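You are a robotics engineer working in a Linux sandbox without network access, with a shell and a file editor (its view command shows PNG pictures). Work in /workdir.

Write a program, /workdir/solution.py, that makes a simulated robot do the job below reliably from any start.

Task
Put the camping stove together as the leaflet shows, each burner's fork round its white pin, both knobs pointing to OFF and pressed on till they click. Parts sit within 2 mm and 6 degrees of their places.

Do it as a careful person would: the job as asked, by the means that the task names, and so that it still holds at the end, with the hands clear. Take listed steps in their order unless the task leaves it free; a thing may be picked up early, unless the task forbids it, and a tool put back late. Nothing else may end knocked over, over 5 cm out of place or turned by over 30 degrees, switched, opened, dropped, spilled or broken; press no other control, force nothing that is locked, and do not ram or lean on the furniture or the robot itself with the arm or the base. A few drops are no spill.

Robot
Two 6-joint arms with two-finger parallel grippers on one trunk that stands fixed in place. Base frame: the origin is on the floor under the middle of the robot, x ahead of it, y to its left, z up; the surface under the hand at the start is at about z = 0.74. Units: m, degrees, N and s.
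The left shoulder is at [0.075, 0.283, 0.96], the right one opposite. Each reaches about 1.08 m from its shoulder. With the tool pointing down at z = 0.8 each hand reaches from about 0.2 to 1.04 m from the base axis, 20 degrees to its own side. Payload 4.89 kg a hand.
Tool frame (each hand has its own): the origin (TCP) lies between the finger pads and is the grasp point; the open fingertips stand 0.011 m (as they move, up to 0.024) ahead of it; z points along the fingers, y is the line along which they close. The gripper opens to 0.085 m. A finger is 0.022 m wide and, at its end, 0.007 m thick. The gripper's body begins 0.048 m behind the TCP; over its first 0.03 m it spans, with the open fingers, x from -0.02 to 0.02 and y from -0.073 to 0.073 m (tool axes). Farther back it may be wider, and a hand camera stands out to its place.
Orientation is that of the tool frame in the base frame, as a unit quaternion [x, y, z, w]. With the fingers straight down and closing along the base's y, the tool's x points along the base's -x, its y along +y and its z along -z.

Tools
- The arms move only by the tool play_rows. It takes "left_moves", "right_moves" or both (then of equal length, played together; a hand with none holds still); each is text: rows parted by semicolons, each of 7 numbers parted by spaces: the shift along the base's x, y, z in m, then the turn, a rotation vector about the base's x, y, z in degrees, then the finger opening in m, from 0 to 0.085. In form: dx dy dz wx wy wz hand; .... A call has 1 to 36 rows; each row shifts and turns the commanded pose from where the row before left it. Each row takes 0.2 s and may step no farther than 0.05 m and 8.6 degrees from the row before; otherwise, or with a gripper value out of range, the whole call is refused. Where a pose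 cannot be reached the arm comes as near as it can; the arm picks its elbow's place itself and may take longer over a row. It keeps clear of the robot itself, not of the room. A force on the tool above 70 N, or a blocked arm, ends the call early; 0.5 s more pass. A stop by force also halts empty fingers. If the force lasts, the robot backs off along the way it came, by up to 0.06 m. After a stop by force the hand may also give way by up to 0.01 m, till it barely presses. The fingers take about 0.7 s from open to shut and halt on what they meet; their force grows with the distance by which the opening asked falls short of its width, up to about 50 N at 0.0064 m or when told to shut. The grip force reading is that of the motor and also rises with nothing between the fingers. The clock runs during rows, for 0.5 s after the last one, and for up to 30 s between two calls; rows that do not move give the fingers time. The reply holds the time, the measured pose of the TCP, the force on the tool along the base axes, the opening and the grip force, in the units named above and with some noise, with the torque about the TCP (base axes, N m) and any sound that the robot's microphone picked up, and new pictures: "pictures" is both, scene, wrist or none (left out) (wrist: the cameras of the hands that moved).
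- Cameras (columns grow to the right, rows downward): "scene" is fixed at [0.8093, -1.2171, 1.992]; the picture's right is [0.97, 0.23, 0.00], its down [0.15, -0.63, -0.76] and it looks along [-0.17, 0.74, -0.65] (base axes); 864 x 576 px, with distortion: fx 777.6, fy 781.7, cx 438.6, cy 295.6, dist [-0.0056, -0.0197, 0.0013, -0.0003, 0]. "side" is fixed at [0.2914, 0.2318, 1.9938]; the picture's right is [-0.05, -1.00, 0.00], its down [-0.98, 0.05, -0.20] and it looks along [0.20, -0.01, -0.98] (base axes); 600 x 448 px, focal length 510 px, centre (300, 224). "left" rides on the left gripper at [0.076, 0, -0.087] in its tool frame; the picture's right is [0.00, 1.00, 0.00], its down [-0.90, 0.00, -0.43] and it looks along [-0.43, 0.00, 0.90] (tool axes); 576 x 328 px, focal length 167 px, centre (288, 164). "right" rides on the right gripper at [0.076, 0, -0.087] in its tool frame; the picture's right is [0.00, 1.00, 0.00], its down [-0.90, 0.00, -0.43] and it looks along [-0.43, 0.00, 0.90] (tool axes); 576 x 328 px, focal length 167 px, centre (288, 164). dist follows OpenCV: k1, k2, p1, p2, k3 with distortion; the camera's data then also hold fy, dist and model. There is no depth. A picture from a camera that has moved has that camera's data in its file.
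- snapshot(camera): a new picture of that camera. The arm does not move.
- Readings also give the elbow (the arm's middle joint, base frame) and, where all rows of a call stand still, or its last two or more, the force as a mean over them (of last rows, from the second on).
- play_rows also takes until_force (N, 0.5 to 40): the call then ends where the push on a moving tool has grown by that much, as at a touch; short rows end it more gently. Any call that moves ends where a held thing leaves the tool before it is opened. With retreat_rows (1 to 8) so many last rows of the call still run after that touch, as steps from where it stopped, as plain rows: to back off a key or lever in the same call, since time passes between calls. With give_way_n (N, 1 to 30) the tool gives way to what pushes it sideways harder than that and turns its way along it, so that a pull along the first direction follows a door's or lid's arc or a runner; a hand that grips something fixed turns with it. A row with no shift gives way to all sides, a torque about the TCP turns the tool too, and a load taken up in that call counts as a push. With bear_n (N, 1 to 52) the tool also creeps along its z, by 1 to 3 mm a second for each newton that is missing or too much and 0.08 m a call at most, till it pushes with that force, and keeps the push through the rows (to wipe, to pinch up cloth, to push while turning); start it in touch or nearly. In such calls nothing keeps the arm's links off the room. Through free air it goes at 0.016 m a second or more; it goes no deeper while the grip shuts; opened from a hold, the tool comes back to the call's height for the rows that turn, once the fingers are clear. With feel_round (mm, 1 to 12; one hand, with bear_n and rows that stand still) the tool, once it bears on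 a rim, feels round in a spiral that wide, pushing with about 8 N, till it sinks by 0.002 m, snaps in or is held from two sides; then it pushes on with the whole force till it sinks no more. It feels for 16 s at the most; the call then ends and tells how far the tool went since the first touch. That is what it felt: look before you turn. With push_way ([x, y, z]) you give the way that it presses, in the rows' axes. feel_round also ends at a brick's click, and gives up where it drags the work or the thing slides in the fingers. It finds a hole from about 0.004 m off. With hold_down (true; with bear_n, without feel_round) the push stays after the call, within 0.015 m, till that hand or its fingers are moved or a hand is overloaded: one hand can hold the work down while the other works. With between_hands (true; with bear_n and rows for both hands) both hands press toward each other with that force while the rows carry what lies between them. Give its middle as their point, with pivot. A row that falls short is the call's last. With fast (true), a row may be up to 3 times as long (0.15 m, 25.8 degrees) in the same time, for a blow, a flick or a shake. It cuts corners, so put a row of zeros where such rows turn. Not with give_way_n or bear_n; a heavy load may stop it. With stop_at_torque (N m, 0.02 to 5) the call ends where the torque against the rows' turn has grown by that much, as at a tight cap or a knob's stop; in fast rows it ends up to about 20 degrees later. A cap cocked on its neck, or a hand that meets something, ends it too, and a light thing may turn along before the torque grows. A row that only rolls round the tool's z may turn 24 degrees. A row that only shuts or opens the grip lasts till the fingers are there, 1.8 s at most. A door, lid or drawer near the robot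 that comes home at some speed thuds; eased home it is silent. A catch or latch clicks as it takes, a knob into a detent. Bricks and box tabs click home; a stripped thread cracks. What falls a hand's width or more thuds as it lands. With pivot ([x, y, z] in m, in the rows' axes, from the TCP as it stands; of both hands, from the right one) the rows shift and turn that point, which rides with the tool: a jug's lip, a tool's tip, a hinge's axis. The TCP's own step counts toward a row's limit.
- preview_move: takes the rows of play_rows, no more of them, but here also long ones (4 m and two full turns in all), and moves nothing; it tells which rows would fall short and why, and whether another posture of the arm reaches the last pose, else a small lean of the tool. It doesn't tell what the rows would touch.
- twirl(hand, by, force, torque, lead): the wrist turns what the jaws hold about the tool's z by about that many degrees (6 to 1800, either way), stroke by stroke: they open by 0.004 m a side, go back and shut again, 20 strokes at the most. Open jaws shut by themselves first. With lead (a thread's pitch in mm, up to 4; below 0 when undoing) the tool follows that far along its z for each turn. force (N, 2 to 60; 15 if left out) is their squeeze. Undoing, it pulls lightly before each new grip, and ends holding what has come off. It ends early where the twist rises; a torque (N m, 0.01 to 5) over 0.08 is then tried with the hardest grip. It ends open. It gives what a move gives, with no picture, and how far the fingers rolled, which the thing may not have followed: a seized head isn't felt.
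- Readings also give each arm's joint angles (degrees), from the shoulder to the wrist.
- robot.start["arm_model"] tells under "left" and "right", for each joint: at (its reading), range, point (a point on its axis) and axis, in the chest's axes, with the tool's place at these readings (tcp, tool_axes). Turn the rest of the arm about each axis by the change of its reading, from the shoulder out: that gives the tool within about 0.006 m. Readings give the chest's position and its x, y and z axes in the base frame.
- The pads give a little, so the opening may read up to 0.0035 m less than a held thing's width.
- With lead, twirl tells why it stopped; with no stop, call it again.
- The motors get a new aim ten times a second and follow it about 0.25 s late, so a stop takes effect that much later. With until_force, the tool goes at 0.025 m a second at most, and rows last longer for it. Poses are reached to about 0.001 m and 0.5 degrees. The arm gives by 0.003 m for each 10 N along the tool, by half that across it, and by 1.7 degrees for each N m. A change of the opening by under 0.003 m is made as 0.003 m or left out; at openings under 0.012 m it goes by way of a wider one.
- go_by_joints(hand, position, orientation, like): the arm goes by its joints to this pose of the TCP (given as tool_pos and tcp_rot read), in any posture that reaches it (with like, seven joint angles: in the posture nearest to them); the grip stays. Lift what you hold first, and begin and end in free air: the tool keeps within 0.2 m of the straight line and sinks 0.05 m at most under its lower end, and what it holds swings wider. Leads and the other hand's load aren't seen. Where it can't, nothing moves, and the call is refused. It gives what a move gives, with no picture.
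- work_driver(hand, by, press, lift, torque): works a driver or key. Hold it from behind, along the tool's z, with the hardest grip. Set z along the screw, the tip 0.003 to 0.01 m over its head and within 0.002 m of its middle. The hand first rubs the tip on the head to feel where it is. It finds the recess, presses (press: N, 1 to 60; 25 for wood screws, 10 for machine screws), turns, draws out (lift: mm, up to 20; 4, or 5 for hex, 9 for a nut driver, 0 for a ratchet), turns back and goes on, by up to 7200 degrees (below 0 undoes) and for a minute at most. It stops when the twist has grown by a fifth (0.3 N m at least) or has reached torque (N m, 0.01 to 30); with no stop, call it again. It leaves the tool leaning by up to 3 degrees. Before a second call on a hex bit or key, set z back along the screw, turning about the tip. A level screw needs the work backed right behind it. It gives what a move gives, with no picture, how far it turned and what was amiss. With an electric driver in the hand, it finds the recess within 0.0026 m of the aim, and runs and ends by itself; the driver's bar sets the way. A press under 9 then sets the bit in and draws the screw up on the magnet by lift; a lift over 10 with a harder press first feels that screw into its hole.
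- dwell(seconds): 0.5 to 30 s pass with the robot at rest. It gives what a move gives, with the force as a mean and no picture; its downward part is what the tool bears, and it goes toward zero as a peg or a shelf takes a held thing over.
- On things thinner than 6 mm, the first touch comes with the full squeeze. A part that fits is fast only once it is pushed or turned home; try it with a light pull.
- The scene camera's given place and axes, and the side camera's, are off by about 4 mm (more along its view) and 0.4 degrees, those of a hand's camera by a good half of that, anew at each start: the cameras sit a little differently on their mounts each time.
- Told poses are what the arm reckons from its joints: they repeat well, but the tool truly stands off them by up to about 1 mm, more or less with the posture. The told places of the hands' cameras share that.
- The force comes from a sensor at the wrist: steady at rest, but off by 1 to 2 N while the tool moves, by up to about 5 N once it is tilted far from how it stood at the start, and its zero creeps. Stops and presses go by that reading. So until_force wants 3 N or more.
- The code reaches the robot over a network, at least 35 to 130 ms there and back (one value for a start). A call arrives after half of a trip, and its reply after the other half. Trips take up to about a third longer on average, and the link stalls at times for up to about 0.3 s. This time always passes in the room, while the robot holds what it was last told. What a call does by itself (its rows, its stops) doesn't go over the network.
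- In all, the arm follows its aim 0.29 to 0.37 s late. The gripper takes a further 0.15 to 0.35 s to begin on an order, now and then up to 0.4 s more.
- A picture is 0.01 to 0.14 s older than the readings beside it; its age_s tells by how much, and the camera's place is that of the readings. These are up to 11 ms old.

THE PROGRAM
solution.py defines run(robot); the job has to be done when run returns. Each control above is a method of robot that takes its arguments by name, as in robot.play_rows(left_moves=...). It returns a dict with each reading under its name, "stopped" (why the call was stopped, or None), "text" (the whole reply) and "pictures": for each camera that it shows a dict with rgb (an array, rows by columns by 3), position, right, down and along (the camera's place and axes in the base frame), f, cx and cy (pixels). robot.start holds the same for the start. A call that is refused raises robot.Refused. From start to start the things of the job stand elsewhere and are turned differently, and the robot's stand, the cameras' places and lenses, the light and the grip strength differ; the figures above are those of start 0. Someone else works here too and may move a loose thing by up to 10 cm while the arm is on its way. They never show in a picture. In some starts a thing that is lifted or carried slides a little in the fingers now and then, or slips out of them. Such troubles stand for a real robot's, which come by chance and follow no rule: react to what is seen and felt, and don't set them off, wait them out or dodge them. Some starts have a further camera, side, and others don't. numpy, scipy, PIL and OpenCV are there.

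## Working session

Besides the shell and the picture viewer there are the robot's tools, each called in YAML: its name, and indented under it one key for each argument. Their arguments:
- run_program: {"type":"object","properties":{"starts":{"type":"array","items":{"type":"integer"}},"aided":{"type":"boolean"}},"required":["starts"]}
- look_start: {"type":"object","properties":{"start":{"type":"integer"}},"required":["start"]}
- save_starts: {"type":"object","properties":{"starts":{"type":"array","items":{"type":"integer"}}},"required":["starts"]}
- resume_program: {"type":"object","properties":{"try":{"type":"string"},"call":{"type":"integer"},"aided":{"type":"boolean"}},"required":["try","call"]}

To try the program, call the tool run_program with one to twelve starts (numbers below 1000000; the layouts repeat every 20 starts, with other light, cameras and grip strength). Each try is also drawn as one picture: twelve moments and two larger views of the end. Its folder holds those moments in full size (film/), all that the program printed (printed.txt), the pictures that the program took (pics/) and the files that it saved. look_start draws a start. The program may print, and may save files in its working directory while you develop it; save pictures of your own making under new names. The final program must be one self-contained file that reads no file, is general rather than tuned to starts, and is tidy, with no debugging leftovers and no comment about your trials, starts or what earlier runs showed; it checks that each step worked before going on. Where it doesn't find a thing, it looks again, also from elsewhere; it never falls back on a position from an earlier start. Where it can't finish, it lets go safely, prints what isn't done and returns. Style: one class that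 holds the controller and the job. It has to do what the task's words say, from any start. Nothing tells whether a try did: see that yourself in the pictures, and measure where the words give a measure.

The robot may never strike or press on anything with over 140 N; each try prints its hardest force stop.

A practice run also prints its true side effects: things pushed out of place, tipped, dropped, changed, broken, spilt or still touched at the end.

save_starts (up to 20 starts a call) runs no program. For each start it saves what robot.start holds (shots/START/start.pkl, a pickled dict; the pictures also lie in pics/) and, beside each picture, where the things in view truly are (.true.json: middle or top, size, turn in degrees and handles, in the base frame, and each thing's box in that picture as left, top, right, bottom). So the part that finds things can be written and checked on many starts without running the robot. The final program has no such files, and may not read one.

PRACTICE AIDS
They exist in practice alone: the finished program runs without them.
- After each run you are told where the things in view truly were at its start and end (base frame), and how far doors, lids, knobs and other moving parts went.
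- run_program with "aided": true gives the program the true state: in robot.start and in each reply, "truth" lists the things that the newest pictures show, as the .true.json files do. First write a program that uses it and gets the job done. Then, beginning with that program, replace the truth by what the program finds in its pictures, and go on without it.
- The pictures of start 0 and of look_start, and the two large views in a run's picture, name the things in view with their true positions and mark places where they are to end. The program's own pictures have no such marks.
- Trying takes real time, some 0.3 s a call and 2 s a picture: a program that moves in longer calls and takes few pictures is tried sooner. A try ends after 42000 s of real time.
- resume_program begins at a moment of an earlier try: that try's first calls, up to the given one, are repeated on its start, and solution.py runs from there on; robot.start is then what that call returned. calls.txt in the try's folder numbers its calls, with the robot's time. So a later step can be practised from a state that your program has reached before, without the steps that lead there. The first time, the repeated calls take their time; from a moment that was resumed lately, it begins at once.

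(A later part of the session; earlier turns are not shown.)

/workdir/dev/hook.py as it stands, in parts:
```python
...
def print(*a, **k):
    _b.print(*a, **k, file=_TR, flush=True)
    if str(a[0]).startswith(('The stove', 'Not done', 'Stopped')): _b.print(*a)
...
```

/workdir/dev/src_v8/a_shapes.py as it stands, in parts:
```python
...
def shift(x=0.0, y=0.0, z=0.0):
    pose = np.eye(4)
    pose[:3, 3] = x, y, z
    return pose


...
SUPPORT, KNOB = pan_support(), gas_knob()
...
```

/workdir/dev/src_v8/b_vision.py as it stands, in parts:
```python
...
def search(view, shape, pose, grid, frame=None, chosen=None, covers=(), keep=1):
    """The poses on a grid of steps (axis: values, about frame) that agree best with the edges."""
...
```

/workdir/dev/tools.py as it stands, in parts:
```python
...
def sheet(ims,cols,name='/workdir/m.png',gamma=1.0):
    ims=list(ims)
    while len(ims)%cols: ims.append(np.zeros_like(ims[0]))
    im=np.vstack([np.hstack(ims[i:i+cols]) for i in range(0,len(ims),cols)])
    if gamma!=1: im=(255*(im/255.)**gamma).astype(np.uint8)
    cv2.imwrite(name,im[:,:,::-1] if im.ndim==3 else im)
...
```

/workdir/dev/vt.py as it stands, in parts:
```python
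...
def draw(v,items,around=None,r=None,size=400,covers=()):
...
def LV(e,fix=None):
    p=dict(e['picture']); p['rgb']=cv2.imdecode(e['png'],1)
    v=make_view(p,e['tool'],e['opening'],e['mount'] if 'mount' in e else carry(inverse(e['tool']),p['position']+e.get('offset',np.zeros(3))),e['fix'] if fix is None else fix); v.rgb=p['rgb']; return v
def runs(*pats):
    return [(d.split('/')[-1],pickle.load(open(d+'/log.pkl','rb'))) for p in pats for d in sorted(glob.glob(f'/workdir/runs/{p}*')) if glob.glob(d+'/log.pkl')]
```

```bash
cd /workdir && cat > dev/t60.py <<'E'
import re,glob,collections,numpy as np
S=collections.defaultdict(list)
for f in sorted(glob.glob('runs/01[89]_*/trace.txt')+glob.glob('runs/02[0578]_*/trace.txt')):
    L=open(f).read().split('\n')
    for i,l in enumerate(L):
        m=re.match(r'  sits\? (#\d+ v\d+) (.*?) (\d) \[(.*)\] score ([\d.]+)',l)
        if m:
            d=np.array(m[4].split(),float)
            ok=float(m[5])>0.3 and np.hypot(*d[:2])<1.8 and abs(d[2])<2 and np.hypot(d[3],d[4])<4
            if ok: S[m[2]].append((float(m[5]),int(m[3]),f.split('/')[1],m[1],np.hypot(*d[:2]),d[2],np.hypot(d[3],d[4])))
for k,v in S.items():
    s=np.array([x[0] for x in v])
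    print(k,len(v),np.percentile(s,[0,1,5,25,50,75,100]).round(2),'xy',np.percentile([x[4] for x in v],[50,95,100]).round(1),'z',np.percentile([x[5] for x in v],[0,50,100]).round(1),'tilt',np.percentile([x[6] for x in v],[50,95,100]).round(1))
    for x in sorted(v)[:5]: print('    ',x[:4])
E
python3 dev/t60.py; grep -n -E "sits\?.*large drip|DROP|FOUND|ASIDE|==|review" runs/028_start55/trace.txt | cut -c1-170 | head -60
```

```text
large drip ring 68 [0.31 0.32 0.51 0.56 0.58 0.62 0.66] xy [0.7 1.2 1.3] z [-1.9 -0.8  0.5] tilt [1.2 2.1 3.1]
     (0.31, 1, '028_start55', '#103 v52')
     (0.33, 1, '028_start55', '#69 v37')
     (0.49, 1, '020_start89', '#32 v21')
     (0.5, 1, '028_start59', '#66 v36')
     (0.52, 2, '027_start75', '#117 v58')
small drip ring 63 [0.49 0.51 0.53 0.55 0.59 0.62 0.68] xy [0.7 1.2 1.4] z [-1.8 -1.1 -0.4] tilt [1.3 1.9 2.5]
     (0.49, 1, '028_start54', '#48 v26')
     (0.52, 1, '019_start70', '#45 v26')
     (0.52, 1, '028_start55', '#85 v43')
     (0.53, 1, '019_start76', '#86 v47')
     (0.53, 2, '020_start82', '#85 v42')
large burner base 65 [0.57 0.58 0.59 0.66 0.71 0.74 0.81] xy [0.5 1.  1.2] z [-1.3 -0.1  1.4] tilt [1.3 2.1 2.4]
     (0.57, 1, '019_start72', '#63 v31')
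     (0.58, 1, '028_start72', '#61 v31')
     (0.59, 1, '025_start92', '#67 v31')
     (0.59, 1, '027_start92', '#65 v33')
     (0.6, 1, '028_start54', '#65 v32')
small burner base 72 [0.55 0.55 0.59 0.64 0.67 0.69 0.77] xy [0.4 1.  1.3] z [-0.6 -0.1  0.8] tilt [1.4 2.3 3.2]
     (0.55, 1, '028_start54', '#100 v47')
     (0.55, 1, '028_start54', '#154 v67')
     (0.57, 1, '028_start54', '#81 v37')
     (0.58, 1, '020_start88', '#75 v36')
     (0.6, 1, '027_start75', '#161 v73')
large flame ring 68 [0.68 0.69 0.69 0.72 0.74 0.77 0.89] xy [0.4 0.8 1.1] z [-1.6 -0.6 -0.1] tilt [0.8 1.5 1.8]
     (0.68, 1, '018_start54', '#97 v42')
     (0.69, 1, '018_start59', '#92 v40')
     (0.69, 1, '019_start70', '#88 v40')
     (0.69, 1, '020_start80', '#86 v40')
     (0.7, 1, '019_start74', '#91 v41')
small flame ring 65 [0.66 0.66 0.67 0.71 0.73 0.76 0.84] xy [0.5 1.1 1.3] z [-1.8 -0.7  0.5] tilt [0.6 1.1 1.5]
     (0.66, 1, '018_start65', '#113 v44')
     (0.66, 1, '025_start66', '#101 v44')
     (0.66, 1, '028_start54', '#171 v72')
     (0.67, 1, '019_start69', '#147 v61')
     (0.68, 1, '018_start58', '#106 v44')
large burner top 144 [0.72 0.72 0.76 0.82 0.84 0.89 0.95] xy [0.5 0.9 1.1] z [-1.3 -0.2  0.8] tilt [0.4 0.9 1.1]
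     (0.72, 1, '019_start71', '#208 v76')
     (0.72, 1, '027_start60', '#166 v69')
     (0.73, 1, '028_start62', '#221 v87')
     (0.74, 1, '019_start77', '#121 v51')
     (0.75, 1, '025_start63', '#196 v77')
small burner top 139 [0.61 0.62 0.65 0.76 0.8  0.82 0.88] xy [0.5 0.9 1.3] z [-1.  -0.1  0.5] tilt [0.4 0.9 1.1]
     (0.61, 1, '018_start65', '#208 v73')
     (0.62, 1, '027_start60', '#345 v140')
     (0.63, 1, '018_start54', '#222 v81')
     (0.63, 1, '018_start64', '#288 v97')
     (0.64, 1, '018_start60', '#194 v72')
pan support 263 [0.65 0.66 0.7  0.75 0.77 0.8  0.83] xy [0.5 1.  1.6] z [-1.6 -0.1  1.8] tilt [0.2 0.4 0.6]
     (0.65, 1, '018_start54', '#224 v83')
     (0.65, 1, '019_start70', '#242 v96')
     (0.65, 1, '020_start80', '#196 v75')
     (0.66, 1, '018_start64', '#241 v83')
     (0.66, 1, '018_start64', '#292 v99')
gas knob 251 [0.46 0.49 0.54 0.62 0.68 0.72 0.78] xy [0.6 1.3 1.7] z [-0.5  0.3  1.7] tilt [0.9 2.4 3.2]
     (0.46, 1, '018_start54', '#225 v84')
     (0.48, 1, '028_start72', '#405 v159')
     (0.49, 1, '020_start88', '#200 v79')
     (0.49, 2, '018_start54', '#226 v85')
     (0.52, 2, '020_start80', '#198 v77')
29:== large drip ring #18 v16 t=85
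41:  sits? #32 v21 large drip ring 1 [-0.6 -0.1 -0.6 -1.7 -1.4 -0. ] score 0.55 
42:== small drip ring #32 v21 t=125
47:  DROP #42 v23 small drip ring row 15 of 22 (446.5 252.3 899.8 y-4.0 t20.7)
62:  FOUND #49 v29 small drip ring (447.4 173.9 820.6 y-149.2 t14.6) score 0.65  rel [-42.5  24.6  11.7] 
63:  ASIDE #49 v29 small drip ring
75:  FOUND #67 v36 small drip ring (321.3 -191.5 739.0 y137.5 t0.0) score 0.63 stands rel [-169.1 -340.7  -70. ] 
76: review #67 v36
78:  sits? #69 v37 large drip ring 1 [-0.2  0.4 -1.7  1.   0.2  0. ] score 0.33 
79:== small drip ring #69 v37 t=285
94:== large burner base #85 v43 t=328
108:  FOUND #102 v51 large burner base (360.0 405.4 739.4 y79.1 t0.0) score 0.58 stands rel [-128.5  256.9  -71.2] 
109: review #102 v51
111:  sits? #103 v52 large drip ring 1 [-0.4  0.8 -1.9  1.8  0.5 -0. ] score 0.31 
116:== large burner base #105 v54 t=407
129:== small burner base #120 v59 t=439
142:== large flame ring #135 v64 t=468
153:== small flame ring #147 v68 t=491
164:== large burner top #159 v72 t=515
175:== small burner top #172 v76 t=540
186:== large pan support #184 v80 t=563
199:== small pan support #200 v85 t=598
212:== left gas knob #214 v90 t=633
218:  DROP #226 v92 gas knob row 9 of 20 (420.4 493.0 881.0 y-17.7 t0.3)
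242:  FOUND #234 v99 gas knob (408.9 386.3 739.4 y-12.9 t0.0) score 0.76 stands rel [-78.2 236.4 -69.4] 
243: review #234 v99
252:== left gas knob #238 v103 t=700
255:  ASIDE #239 v104 gas knob
266:  FOUND #255 v111 gas knob (447.5 569.9 739.4 y-58.4 t0.0) score 0.78 stands rel [-40.9 419.4 -70.1] 
267:== left gas knob #255 v111 t=746
284:== right gas knob #271 v116 t=779
289:  DROP #281 v118 gas knob row 24 of 25 (387.7 105.8 879.5 y0.5 t0.4)
301:  FOUND #290 v124 gas knob (387.7 104.7 811.7 y178.5 t2.0) score 0.63  rel [-101.9  -46.     1.6] 
302:  ASIDE #290 v124 gas knob
310:  FOUND #311 v131 gas knob (281.0 49.8 739.4 y2.0 t0.0) score 0.69 stands rel [-208.8 -100.6  -70.8] 
311: review #311 v131
322:== right gas knob #317 v136 t=934
336: review #333 v140
```

```bash
cd /workdir && grep -n -E "DROP|HUNT|FOUND|ASIDE|== |Stopped" runs/028_start54/trace.txt | cut -c1-170 | tail -12; grep -n -A70 "DROP.*pan support" runs/028_start54/trace.txt | cut -c1-150 | head -90; grep scan runs/028_start54/trace.txt | head -7
```

```text
131:  FOUND #131 v59 small flame ring (598.8 207.1 809.8 y52.5 t0.7) score 0.69  rel [-40.2   7.1  -0.7] 
132:  ASIDE #131 v59 small flame ring
136:  HUNT #144 v61 small flame ring [429.4 -20.3 805.8]
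143:  FOUND #152 v66 small flame ring (430.1 -20.2 739.9 y52.6 t0.0) score 0.82 stands rel [-209.2 -220.1  -70.6] 
149:== small flame ring #155 v68 t=458
160:== large burner top #171 v72 t=486
171:== small burner top #184 v76 t=510
182:== large pan support #196 v80 t=533
195:== small pan support #211 v85 t=567
200:  DROP #223 v87 pan support row 17 of 25 (670.9 -7.1 948.5 y-75.1 t0.6)
201:  HUNT #225 v88 pan support [672.7  65.3 988.8]
332:Stopped: a pan support cannot be found
200:  DROP #223 v87 pan support row 17 of 25 (670.9 -7.1 948.5 y-75.1 t0.6)
201-  HUNT #225 v88 pan support [672.7  65.3 988.8]
202-  make_out #227 v89 1 pan support (619.6 109.3 853.2 y-48.0 t36.5) score 0.12 
203-  make_out #227 v89 1 pan support (627.0 125.4 846.6 y0.5 t23.5) score 0.15 
204-  make_out #227 v89 1 pan support (626.0 111.8 854.5 y28.9 t40.6) score 0.10 
205-  make_out #227 v89 1 pan support (637.3 124.0 845.1 y33.6 t30.9) score 0.20 
206-  make_out #227 v89 1 pan support (645.2 151.4 855.5 y24.1 t42.2) score 0.18 
207-  make_out #227 v89 1 pan support (636.6 297.4 817.3 y-50.4 t2.8) score 0.37 
208-  make_out #227 v89 1 pan support (652.1 172.1 856.8 y41.8 t40.6) score 0.20 
209-  make_out #227 v89 1 pan support (637.2 126.1 838.1 y4.8 t26.2) score 0.19 
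210-  make_out #227 v89 1 pan support (631.3 282.1 820.1 y-44.6 t0.8) score 0.42 
211-  make_out #227 v89 1 pan support (639.4 194.2 853.6 y-10.8 t29.3) score 0.19 
212-  make_out #231 v93 4 pan support (634.9 301.6 818.5 y-41.6 t7.7) score 0.17 
213-  make_out #232 v94 1 pan support (597.6 74.8 846.1 y-55.9 t32.3) score 0.07 
214-  make_out #232 v94 1 pan support (629.7 130.4 844.6 y9.8 t22.7) score 0.12 
215-  make_out #232 v94 1 pan support (631.6 70.4 852.1 y50.8 t33.2) score 0.08 
216-  make_out #232 v94 1 pan support (647.7 146.0 859.4 y5.0 t44.3) score 0.19 
217-  make_out #232 v94 1 pan support (636.6 292.5 813.3 y-46.0 t2.7) score 0.31 
218-  make_out #232 v94 1 pan support (637.9 287.6 819.2 y136.0 t6.7) score 0.36 
219-  make_out #232 v94 1 pan support (633.0 293.8 816.5 y-136.8 t1.9) score 0.38 
220-  make_out #232 v94 1 pan support (638.0 288.0 818.8 y136.0 t6.6) score 0.36 
221-  make_out #233 v95 1 pan support (637.0 303.0 819.8 y43.4 t6.2) score 0.29 
222-  make_out #233 v95 1 pan support (637.1 303.1 819.8 y43.4 t6.1) score 0.31 
223-  make_out #233 v95 1 pan support (637.4 297.4 820.4 y136.2 t7.1) score 0.27 
224-  make_out #233 v95 1 pan support (636.3 303.3 818.8 y133.9 t5.9) score 0.27 
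225-  make_out #233 v95 1 pan support (637.0 303.0 820.1 y43.8 t6.6) score 0.29 
226-  make_out #233 v95 1 pan support (635.7 303.6 819.1 y129.9 t7.8) score 0.30 
227-  make_out #233 v95 1 pan support (637.4 302.8 820.2 y42.8 t7.3) score 0.25 
228-  make_out #233 v95 1 pan support (636.3 303.3 819.0 y134.0 t6.0) score 0.28 
229-  make_out #233 v95 1 pan support (636.9 303.2 819.7 y42.9 t6.0) score 0.30 
230-  make_out #234 v96 1 pan support (283.0 106.1 741.1 y-0.3 t3.5) score 0.11 
231-  make_out #234 v96 1 pan support (281.7 70.8 741.5 y38.0 t4.1) score 0.12 
232-  make_out #234 v96 1 pan support (568.3 236.6 856.5 y-175.0 t42.4) score 0.08 
233-  make_out #234 v96 1 pan support (571.4 245.0 851.9 y169.1 t34.2) score 0.08 
234-  make_out #234 v96 1 pan support (616.4 293.2 856.9 y-132.1 t43.6) score 0.11 
235-  make_out #234 v96 1 pan support (540.3 234.8 846.5 y-13.3 t33.3) score 0.05 
236-  make_out #234 v96 1 pan support (567.7 238.8 857.6 y-120.6 t40.9) score 0.09 
237-  make_out #236 v97 1 pan support (893.0 -111.7 748.8 y-99.3 t8.4) score 0.25 
238-  make_out #236 v97 1 pan support (895.4 -112.8 743.0 y80.5 t4.3) score 0.32 
239-  make_out #236 v97 1 pan support (893.0 -112.2 749.0 y-99.7 t8.1) score 0.23 
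240-  make_out #236 v97 1 pan support (892.9 -111.9 748.9 y-99.5 t8.4) score 0.25 
241-  make_out #236 v97 1 pan support (889.3 -111.6 751.1 y-101.8 t8.0) score 0.23 
242-  make_out #236 v97 1 pan support (893.9 -111.3 748.4 y-99.6 t8.7) score 0.25 
243-  make_out #237 v98 1 pan support (610.2 -65.3 741.8 y84.0 t2.0) score 0.00 
244-  make_out #237 v98 1 pan support (595.0 -67.4 741.7 y63.5 t2.6) score 0.00 
245-  make_out #237 v98 1 pan support (624.4 -63.0 742.5 y0.3 t3.6) score 0.00 
246-  make_out #237 v98 1 pan support (581.1 -65.9 740.0 y61.1 t3.2) score 0.00 
247-  make_out #237 v98 1 pan support (603.3 -30.7 740.4 y6.3 t1.0) score 0.00 
248-  make_out #237 v98 1 pan support (619.2 -31.5 740.6 y5.5 t2.6) score 0.00 
249-  make_out #237 v98 1 pan support (576.6 19.4 813.9 y67.0 t0.7) score 0.13 
250-  make_out #237 v98 1 pan support (563.7 23.9 808.6 y57.6 t1.1) score 0.08 
251-  make_out #237 v98 1 pan support (569.8 -0.4 826.1 y75.3 t13.6) score 0.07 
252-  make_out #237 v98 1 pan support (570.6 19.5 846.2 y-138.9 t34.3) score 0.07 
253-  make_out #237 v98 1 pan support (621.2 54.3 844.3 y14.7 t33.9) score 0.13 
254-  make_out #239 v99 1 pan support (290.8 238.7 777.9 y-32.0 t35.8) score 0.11 
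255-  make_out #239 v99 1 pan support (569.8 293.2 852.5 y-105.6 t37.5) score 0.09 
256-  make_out #239 v99 1 pan support (632.6 297.8 819.5 y136.1 t3.4) score 0.53 
257-  make_out #239 v99 1 pan support (631.2 303.0 818.1 y-127.9 t5.4) score 0.46 
258-  make_out #239 v99 1 pan support (631.2 303.0 818.1 y-127.9 t5.4) score 0.46 
259-  make_out #243 v103 4 pan support (635.4 303.1 816.8 y130.3 t4.7) score 0.23 
260-  make_out #244 v104 1 pan support (571.1 393.9 849.7 y-107.0 t38.2) score 0.14 
261-  make_out #244 v104 1 pan support (553.3 386.9 809.6 y45.6 t1.8) score 0.12 
262-  make_out #245 v105 1 pan support (873.1 433.3 779.9 y-25.9 t37.1) score 0.04 
263-  make_out #245 v105 1 pan support (787.6 450.9 772.6 y4.4 t27.2) score 0.07 
264-  make_out #245 v105 1 pan support (624.4 488.4 787.6 y-88.5 t42.7) score 0.03 
265-  make_out #245 v105 1 pan support (614.8 482.5 786.9 y-104.0 t43.1) score 0.07 
266-  make_out #245 v105 1 pan support (838.6 483.1 772.6 y-35.1 t28.2) score 0.08 
267-  make_out #245 v105 1 pan support (742.0 468.2 780.8 y83.9 t35.1) score 0.01 
268-  make_out #246 v106 1 pan support (609.3 112.0 849.1 y-19.0 t29.7) score 0.10 
269-  make_out #246 v106 1 pan support (627.1 118.9 853.3 y-41.3 t31.5) score 0.15 
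270-  make_out #246 v106 1 pan support (628.5 114.0 854.1 y-32.4 t40.8) score 0.15 
  scan #7 v6 Ltop 0.91 (443 306 y0); Stop 0.89 (434 135 y0); Lflame 0.77 (435 47 y0); Sflame 0.67 (477 540 y0); Lbase 0.59 (590 459 y-0)
  scan #8 v7 Sflame 0.82 (477 540 y0); Sdrip 0.69 (436 652 y-0); support 0.60 (706 642 y42); Lbase 0.59 (590 459 y-0); knob 0.48 (578 601 y79)
  scan #9 v8 Sflame 0.82 (477 540 y0); knob 0.76 (576 600 y89); support 0.66 (706 641 y42); Lbase 0.53 (591 458 y-33)
  scan #16 v14 Stop 0.93 (434 135 y0); Ltop 0.87 (443 306 y0); Lflame 0.74 (435 47 y0); Sbase 0.45 (557 -133 y-1)
  scan #17 v15 Ldrip 0.71 (445 -251 y0); Lflame 0.68 (436 47 y0); Sbase 0.60 (558 -133 y0); knob 0.53 (692 -272 y41)
  scan #18 v16 Ldrip 0.71 (445 -251 y0); support 0.68 (820 -97 y52); Sbase 0.60 (558 -133 y0); knob 0.58 (691 -271 y59)
  scan #21 v17 Sbase 0.60 (558 -133 y0); Ldrip 0.54 (444 -251 y-0)
```

```bash
cd /workdir && cat dev/t22.py dev/vt.py dev/t45.py; ls runs/028_start54; sed -n 195,201p runs/028_start54/trace.txt; sed -n 268,332p runs/028_start54/trace.txt | grep -E "make_out .* (8[5-9]|9[0-9])[0-9]\.[0-9] -" | cut -c1-140
```

```text
exec(open('/workdir/dev/vt.py').read())
name,L=runs(sys.argv[1])[0]
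ims=[]
for i in map(int,sys.argv[2:]):
    e=L[i]; v=LV(e); items=[]; n=e['notes']
    if 'held' in n: sh=SHAPE[e['part'].replace('large pan','pan').replace('small pan','pan').replace('left ','').replace('right ','')]; P=v.tool@n['held'][1]
    elif 'seat' in n: sh=SHAPE[n['seat'][0]]; P=e['stove']@n['seat'][2]
    elif 'upright' in n: sh=SHAPE[e['part'].replace('large pan','pan').replace('small pan','pan').replace('left ','').replace('right ','')]; P=n['upright']
    elif 'make_out' in n: sh=SHAPE[n['make_out'][-1][0]]; P=n['make_out'][-1][3]
    else: print('nothing',i); continue
    ims.append(draw(v,[],carry(P,(0,0,0.01)),sh.radius*1.9,300))
    ims.append(draw(v,[(sh,P)],carry(P,(0,0,0.01)),sh.radius*1.9,300))
sheet(ims,4)
import sys,glob,pickle,time,json
sys.path.insert(0,'/workdir/dev')
from tools import load,sheet
exec(''.join(open(f).read() for f in sorted(glob.glob('/workdir/src/*.py'))))
np.set_printoptions(precision=2,suppress=True,linewidth=170)
def toolpose(pos,q):
    T=shift(*pos); T[:3,:3]=Rotation.from_quat(q).as_matrix(); return T
def V(p,fix=np.eye(4)):
    v=make_view(p,toolpose(p['tool_pos'],p['tcp_rot']),p['opening'],fix,np.zeros(3)); v.rgb=p['rgb']; return v
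def draw(v,items,around=None,r=None,size=400,covers=()):
    if around is None: s=r or 2; M=np.array([[s,0,(s-1)/2],[0,s,(s-1)/2]],float); sz=(int(576*s),int(328*s))
    else:
        uv=project(v,np.array(around)); z=(np.array(around)-v.camera[:3,3])@v.camera[:3,2]
        s=size/2/(r*v.focal/max(z,0.02)); M=np.array([[s,0,size/2-s*uv[0]],[0,s,size/2-s*uv[1]]]); sz=(size,size)
    im=cv2.warpAffine(np.clip(255*(np.clip(v.image,0,9)/1.35)**0.8,0,255).astype(np.uint8),M,sz,flags=cv2.INTER_CUBIC)
    m=cv2.warpAffine((v.clear<1).astype(np.uint8),M,sz)
    im[cv2.morphologyEx(m,cv2.MORPH_GRADIENT,np.ones((2,2)))>0]=(0,120,255)
    cols=[(0,255,0),(255,0,255),(0,255,255),(255,255,0)]
    for i,(sh,pose) in enumerate(items):
        P=carry(pose,sh.points); seen=in_sight(v,P,[(sh,pose),*covers])
        for q in project(v,P[seen])*s+M[:,2]:
            cv2.circle(im,(int(q[0]*16),int(q[1]*16)),13,cols[i%4],-1,cv2.LINE_AA,4)
    return np.ascontiguousarray(im[::-1,::-1])
def mounts(S): return [(MOUNTS[k],S@shift(0,y*MM,0)) for k,y in BURNER_Y.items()]
def show(d): return np.r_[d[:3]/MM,d[3:]/DEG]
from lay import things
SHAPE={n:s for n,s,_ in STEPS}; SHAPE['pan support']=SUPPORT; SHAPE['gas knob']=KNOB
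def true_pose(t):
    sh=SHAPE[t['name']]; c=np.array(t['centre'][:2]); yaw=t['yaw']
    if sh.kind=='burner base': yaw-=90; c=c-0.006*np.array([np.cos(yaw*DEG),np.sin(yaw*DEG)])
    if sh.kind=='gas knob': yaw+=90
    if sh.kind=='pan support': yaw+=45
    return shift(*c,t['foot_top_z'][0])@turn('z',yaw)
def start_view(i,h):
    s=pickle.load(open(f'/workdir/shots/{i}/start.pkl','rb'))
    v=make_view(s['pictures'][h],toolpose(s[h+'_tool_pos'],s[h+'_tcp_rot']),s[h+'_opening'],np.eye(4),np.zeros(3)); v.rgb=s['pictures'][h]['rgb']; return v
def true_stove(T):
    t=[t for t in T if t['name']=='camping stove'][0]
    return shift(t['centre'][0]+0.013,t['centre'][1],0.81)
def LV(e,fix=None):
    p=dict(e['picture']); p['rgb']=cv2.imdecode(e['png'],1)
    v=make_view(p,e['tool'],e['opening'],e['mount'] if 'mount' in e else carry(inverse(e['tool']),p['position']+e.get('offset',np.zeros(3))),e['fix'] if fix is None else fix); v.rgb=p['rgb']; return v
def runs(*pats):
    return [(d.split('/')[-1],pickle.load(open(d+'/log.pkl','rb'))) for p in pats for d in sorted(glob.glob(f'/workdir/runs/{p}*')) if glob.glob(d+'/log.pkl')]
import sys,cv2,glob,numpy as np
sys.path.insert(0,'/workdir/dev')
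from tools import sheet
d=sys.argv[1]; lo,hi=int(sys.argv[2]),int(sys.argv[3]); ims=[]
for f in sorted(glob.glob(f'/workdir/runs/{d}/pics/*.png')):
    n=int(f.split('/')[-1][:3])
    if lo<=n<=hi:
        im=np.ascontiguousarray(cv2.imread(f)[::-1,::-1,::-1][20:260,138:438])
        cv2.putText(im,f.split('/')[-1][:5],(2,14),0,0.55,(255,255,0),2); ims.append(im)
sheet(ims,5); print(len(ims))
calls.txt
film
film.png
log.pkl
pics
printed.txt
solution.py
trace.txt
== small pan support #211 v85 t=567
  plan #213 v85 right cost 5.4 take (790.7 -133.7 802.3 y-127.9 t0.0) put (672.1 66.7 872.7 y-45.0 t0.0) w5 rest 0
  scan #214 v86 support 0.64 (820 -97 y52); knob 0.50 (690 -271 y-118)
  close #215 v87 (819.5 -96.7 740.3 y52.5 t0.1) score 0.77 
  grip #220 v87 True gap 4.7
  DROP #223 v87 pan support row 17 of 25 (670.9 -7.1 948.5 y-75.1 t0.6)
  HUNT #225 v88 pan support [672.7  65.3 988.8]
```

```bash
cd /workdir && sed -n 221,226p runs/028_start54/calls.txt | cut -c1-300; cat runs/028_start54/printed.txt | tail -5; cat > dev/t61.py <<'E'
exec(open('/workdir/dev/vt.py').read())
name,L=runs('028_start54')[0]
ims=[]
for i in (16,86,97):
    v=LV(L[i]); ims.append(draw(v,[(SUPPORT,shift(0.857,-0.117,0.74))],r=1.5))
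    print(i, v.camera[:3,3])
sheet(ims,2)
E
python3 dev/t61.py
```

```text
221 594.4 s play_rows
222 599.3 s play_rows
223 600.6 s play_rows
224 602.1 s play_rows
225 603.4 s play_rows
226 609.1 s play_rows
Stopped: a pan support cannot be found
Not done: small pan support, left gas knob, right gas knob
16 [ 0.55 -0.22  0.99]
86 [ 0.69 -0.09  0.94]
97 [ 0.55 -0.22  1.  ]
```

View /workdir/m.png

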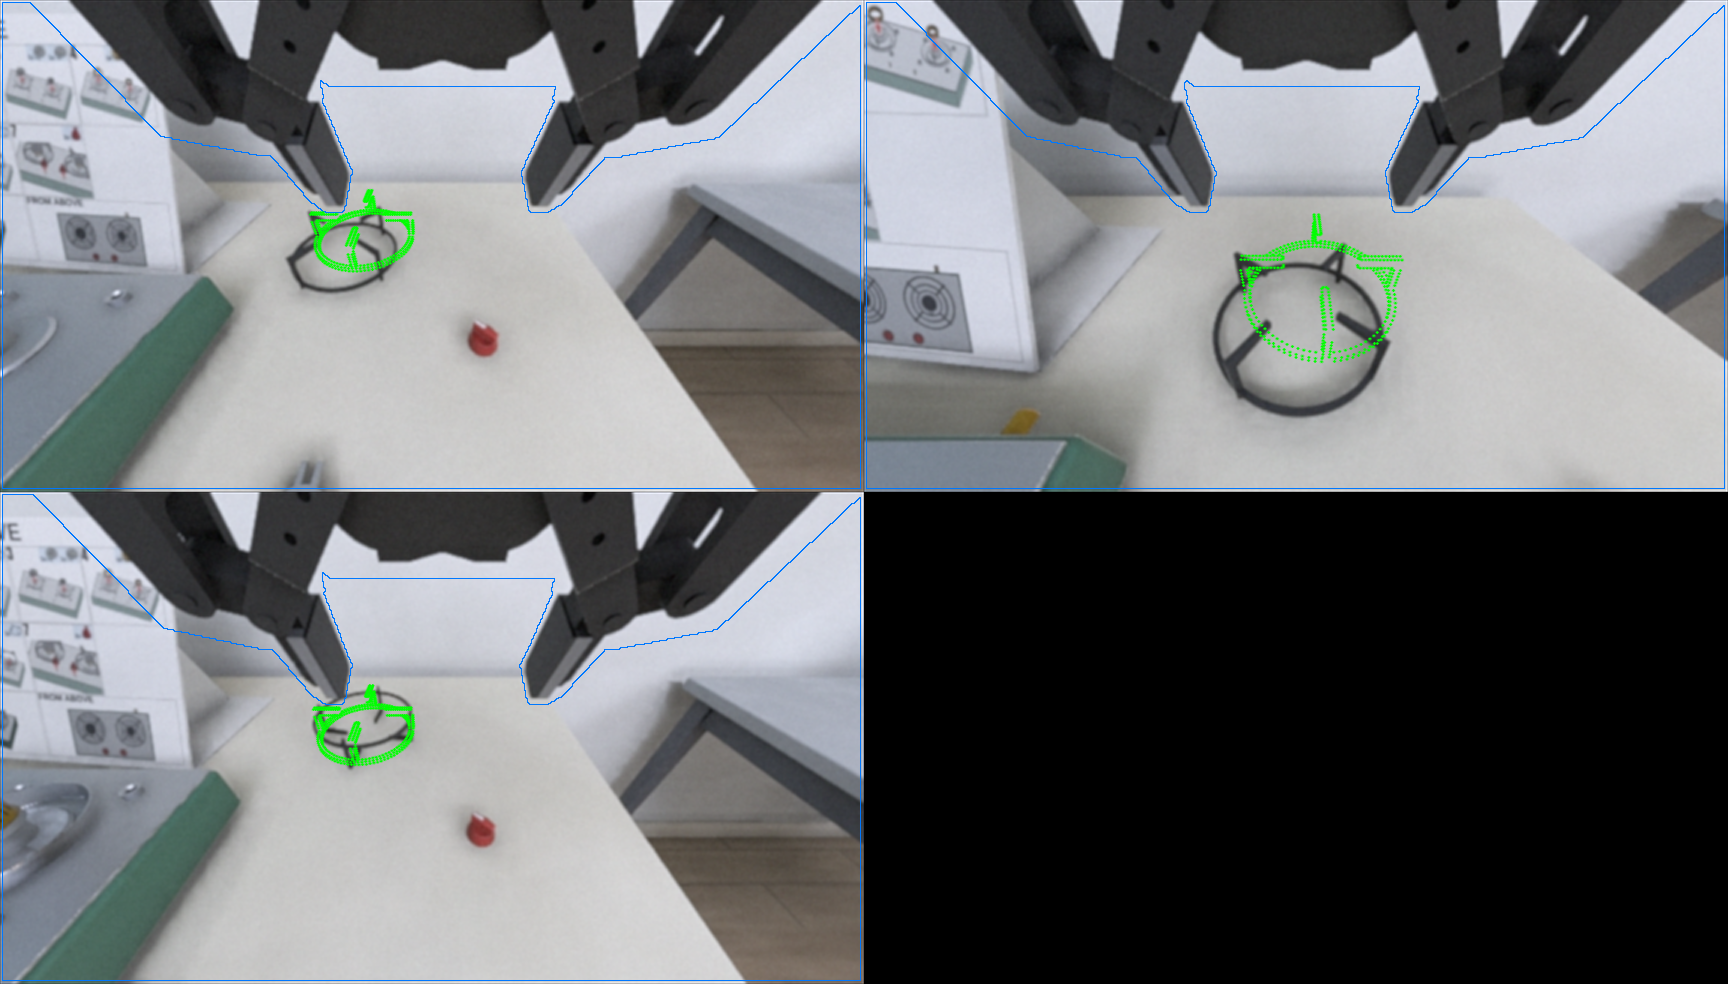

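```bash
cd /workdir && cat > dev/t62.py <<'E'
import re,glob,collections,numpy as np
S=collections.defaultdict(list); n=0
for f in sorted(glob.glob('runs/0*/trace.txt')):
    L=open(f).read().split('\n'); n+=1
    for i,l in enumerate(L):
        if 'left the tool' in l or l.startswith('  DROP'):
            kind='inj' if 'DROP' in l else 'real'
            part=[x for x in L[:i] if x.startswith('==')][-1][3:].split(' #')[0]
            nxt=[x for x in L[i+1:] if 'FOUND' in x or 'Stopped' in x][:1]
            m=nxt and re.search(r' t([\d.]+)\)',nxt[0])
            S[(' '.join(part.split()[1:]),kind)].append((round(float(m[1])) if m else '?'+f[5:16]))
print(n)
for k in sorted(S): print(k,len(S[k]),S[k])
E
python3 dev/t62.py
```

```text
101
('burner base', 'inj') 33 ['?011_start21', '?011_start21', '?011_start21', '?011_start21', '?011_start21', '?011_start21', '?011_start21', '?011_start21', '?011_start21', '?011_start21', '?011_start21', '?011_start26', '?011_start26', '?011_start26', '?011_start26', '?011_start26', '?011_start26', '?011_start26', '?011_start26', '?011_start26', '?011_start26', 115, 0, 178, 179, 0, 179, 129, 0, 0, 0, 0, 0]
('burner base', 'real') 5 ['?011_start21', '?011_start26', 167, 0, 0]
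('burner top', 'inj') 26 ['?011_start22', '?011_start22', '?011_start22', '?011_start22', '?011_start22', '?011_start22', '?011_start23', '?011_start23', '?011_start23', '?011_start23', '?011_start23', 2, 1, 1, 0, 0, 13, 21, 179, 1, 0, 1, 0, '?028_start58', 179, 177]
('burner top', 'real') 4 ['?011_start22', 0, 0, 179]
('drip ring', 'inj') 30 ['?011_start20', '?011_start20', '?011_start20', '?011_start20', '?011_start20', '?011_start20', '?011_start20', '?011_start20', '?011_start20', '?011_start20', '?011_start25', '?011_start25', '?011_start25', '?011_start25', '?011_start25', '?011_start25', '?011_start25', '?011_start25', '?011_start25', '?011_start25', 9, 10, 0, 1, 2, 2, 15, 1, 3, 12]
('drip ring', 'real') 11 [0, 0, 0, 0, 0, 0, 0, 0, 11, 3, 1]
('flame ring', 'inj') 31 ['?011_start24', '?011_start24', '?011_start24', '?011_start24', '?011_start24', '?011_start24', '?011_start24', '?011_start24', '?011_start27', '?011_start27', '?011_start27', '?011_start27', '?011_start27', '?011_start27', '?011_start27', 7, 18, 0, 0, 1, 0, 0, 0, 23, 12, 1, 47, 12, 11, 0, 0]
('flame ring', 'real') 9 [0, 0, 0, 0, 0, 0, 0, 0, 0]
('gas knob', 'inj') 13 [131, 3, 133, 4, 89, 0, 0, 0, 2, 0, 0, 85, 1]
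('gas knob', 'real') 8 [0, 88, 0, 0, 0, 0, 0, 0]
('large burner top', 'real') 1 [179]
('pan support', 'inj') 14 [0, 0, '?013_start47', 0, 0, 0, 0, '?028_start54', 0, 8, 43, 44, 0, 0]
('pan support', 'real') 8 [0, 0, 0, 0, 0, 0, 0, 0]
('small burner top', 'real') 5 [179, 178, 0, 178, 180]
```

```bash
cd /workdir && sed -n 296,312p src/d_job.py; ls -t dev | head -30; cat dev/inject3.py; grep -l "resume\|log.pkl" dev/*.py | head -40; tail -40 runs/026_start66/solution.py
```

```text
    def examine(self, lead):
        """What pictures from several sides make of a lead."""
        middle = carry(lead.pose, (0, 0, lead.shape.height / 2))
        self.loose.append(lead)
        views = list(self.look_round(middle))
        self.forget(lead)
        seen = self.make_out(views, lead.shape, middle)
        if tilt_of(seen.pose) < 20 and seen.pose[2, 3] < self.table + 5 * MM:
            level = measure_upright(views[0], seen.shape, seen.pose, self.table)
            if level.score > 0.8 * seen.score:
                return level
        return seen

    def hunt(self, shape, near):
        """Finds a part that has gone astray: first near a spot, then farther and farther off."""
        lookouts = sorted(carry(self.stove, LOOKOUTS + PLATE_LOOKOUTS),
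                          key=lambda spot: np.linalg.norm(spot[:2] - near[:2]))
t62.py
t61.py
t60.py
src_v8
inject3.py
hook.py
t58.py
t57.py
e_reach.py
t56.py
t55.py
t54.py
t53.py
t52.py
t51.py
t50.py
e_reach2.py
final_v7.py
t45.py
src_v7
t40.py
src_v6
vt.py
t44.py
t43.py
t42.py
t41.py
src_v5
t29.py
t28.py

# practice only: leaves tops upside down just in front of the stove, to exercise the recovery
_waist = waist_grasps
def _flipping(shape):
    radius, z = shape.waist; found = []
    for lean in (-60, 60):
        frame = shift(0, 0, z * MM)
        tool = frame @ turn("y", lean) @ POINT_DOWN @ shift(0, 0, 3 * MM - tip_length(2 * radius * MM))
        rest = frame @ turn("y", -np.sign(lean) * 114) @ inverse(frame)
        lowest = carry(rest, np.vstack([shape.hull, carry(tool, hand_points(2 * radius * MM)) - (0, 0, 2 * MM)]))[:, 2].min()
        rest = shift(0, 0, -lowest) @ rest
        found.append(SimpleNamespace(tool=tool, rest=rest, width=2 * radius * MM, opening=(2 * radius + 16) * MM, cost=0))
    return found
_install = StoveAssembly.install
_done = set()
def _inj(job, name, shape, seat):
    global waist_grasps, grasps, SPARE_SPOTS
    if 'top' in name and name not in _done:
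        _done.add(name); job._part = name
        print('== flip', name)
        keep, spots = grasps, SPARE_SPOTS
        try:
            seen, plan = job.approach(shape, seat)
            waist_grasps = _flipping; grasps = lambda shape: []
            try: near = job.set_aside(seen)
            except RuntimeError:
                waist_grasps = lambda shape: []; grasps = keep
                near = job.set_aside(seen)
                seen = job.hunt(shape, near); job.loose.append(seen)
                waist_grasps = _flipping; grasps = lambda shape: []
                near = job.set_aside(seen)
            seen = job.hunt(shape, near); job.loose.append(seen)
            if tilt_of(seen.pose) > 150:
                waist_grasps = lambda shape: [g for g in _waist(shape) if g.cost > 37]
                y = np.random.default_rng(int(job.stove[1, 3] * 1e4) % 1000 + len(_done)).uniform(-0.15, 0.15)
                x = (-0.182, -0.215, -0.235)[int(job.reading['time'] * 10) % 3]
                plan = job.plan(seen, np.array([shift(x, y, -PLATE_HEIGHT) @ turn('z', a) for a in range(0, 360, 30)]), waist_grasps(shape))
                job.forget(seen)
                if plan:
                    held = job.grip(seen, plan)
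                    if held is not None:
                        if job.lift(plan, 0.07): job.put_down(shape, plan, held, job.stove @ plan.seat @ inverse(held))
                        job.let_go(plan)
                    near = job.tool(plan.hand)[:3, 3]
            else: job.forget(seen)
        except RuntimeError as e: print('  cannot flip', e); near = None
        finally: waist_grasps = _waist; grasps = keep; SPARE_SPOTS = spots
        print('== flipped', name)
        if near is not None: job.recover(shape, near)
        return
    _install(job, name, shape, seat)
StoveAssembly.install = _inj
dev/base.py
dev/hook.py
dev/inject0.py
dev/t24.py
dev/t25.py
dev/t26.py
dev/t28.py
dev/t42.py
dev/t44.py
dev/t54.py
dev/tools.py
dev/vt.py
import cv2
def run(robot):
    print(robot.start['text'])
    for c in ('scene', 'side'):
        try: cv2.imwrite(c + '_x.png', robot.snapshot(camera=c)['pictures'][c]['rgb'][..., ::-1])
        except Exception as e: print(e)
```

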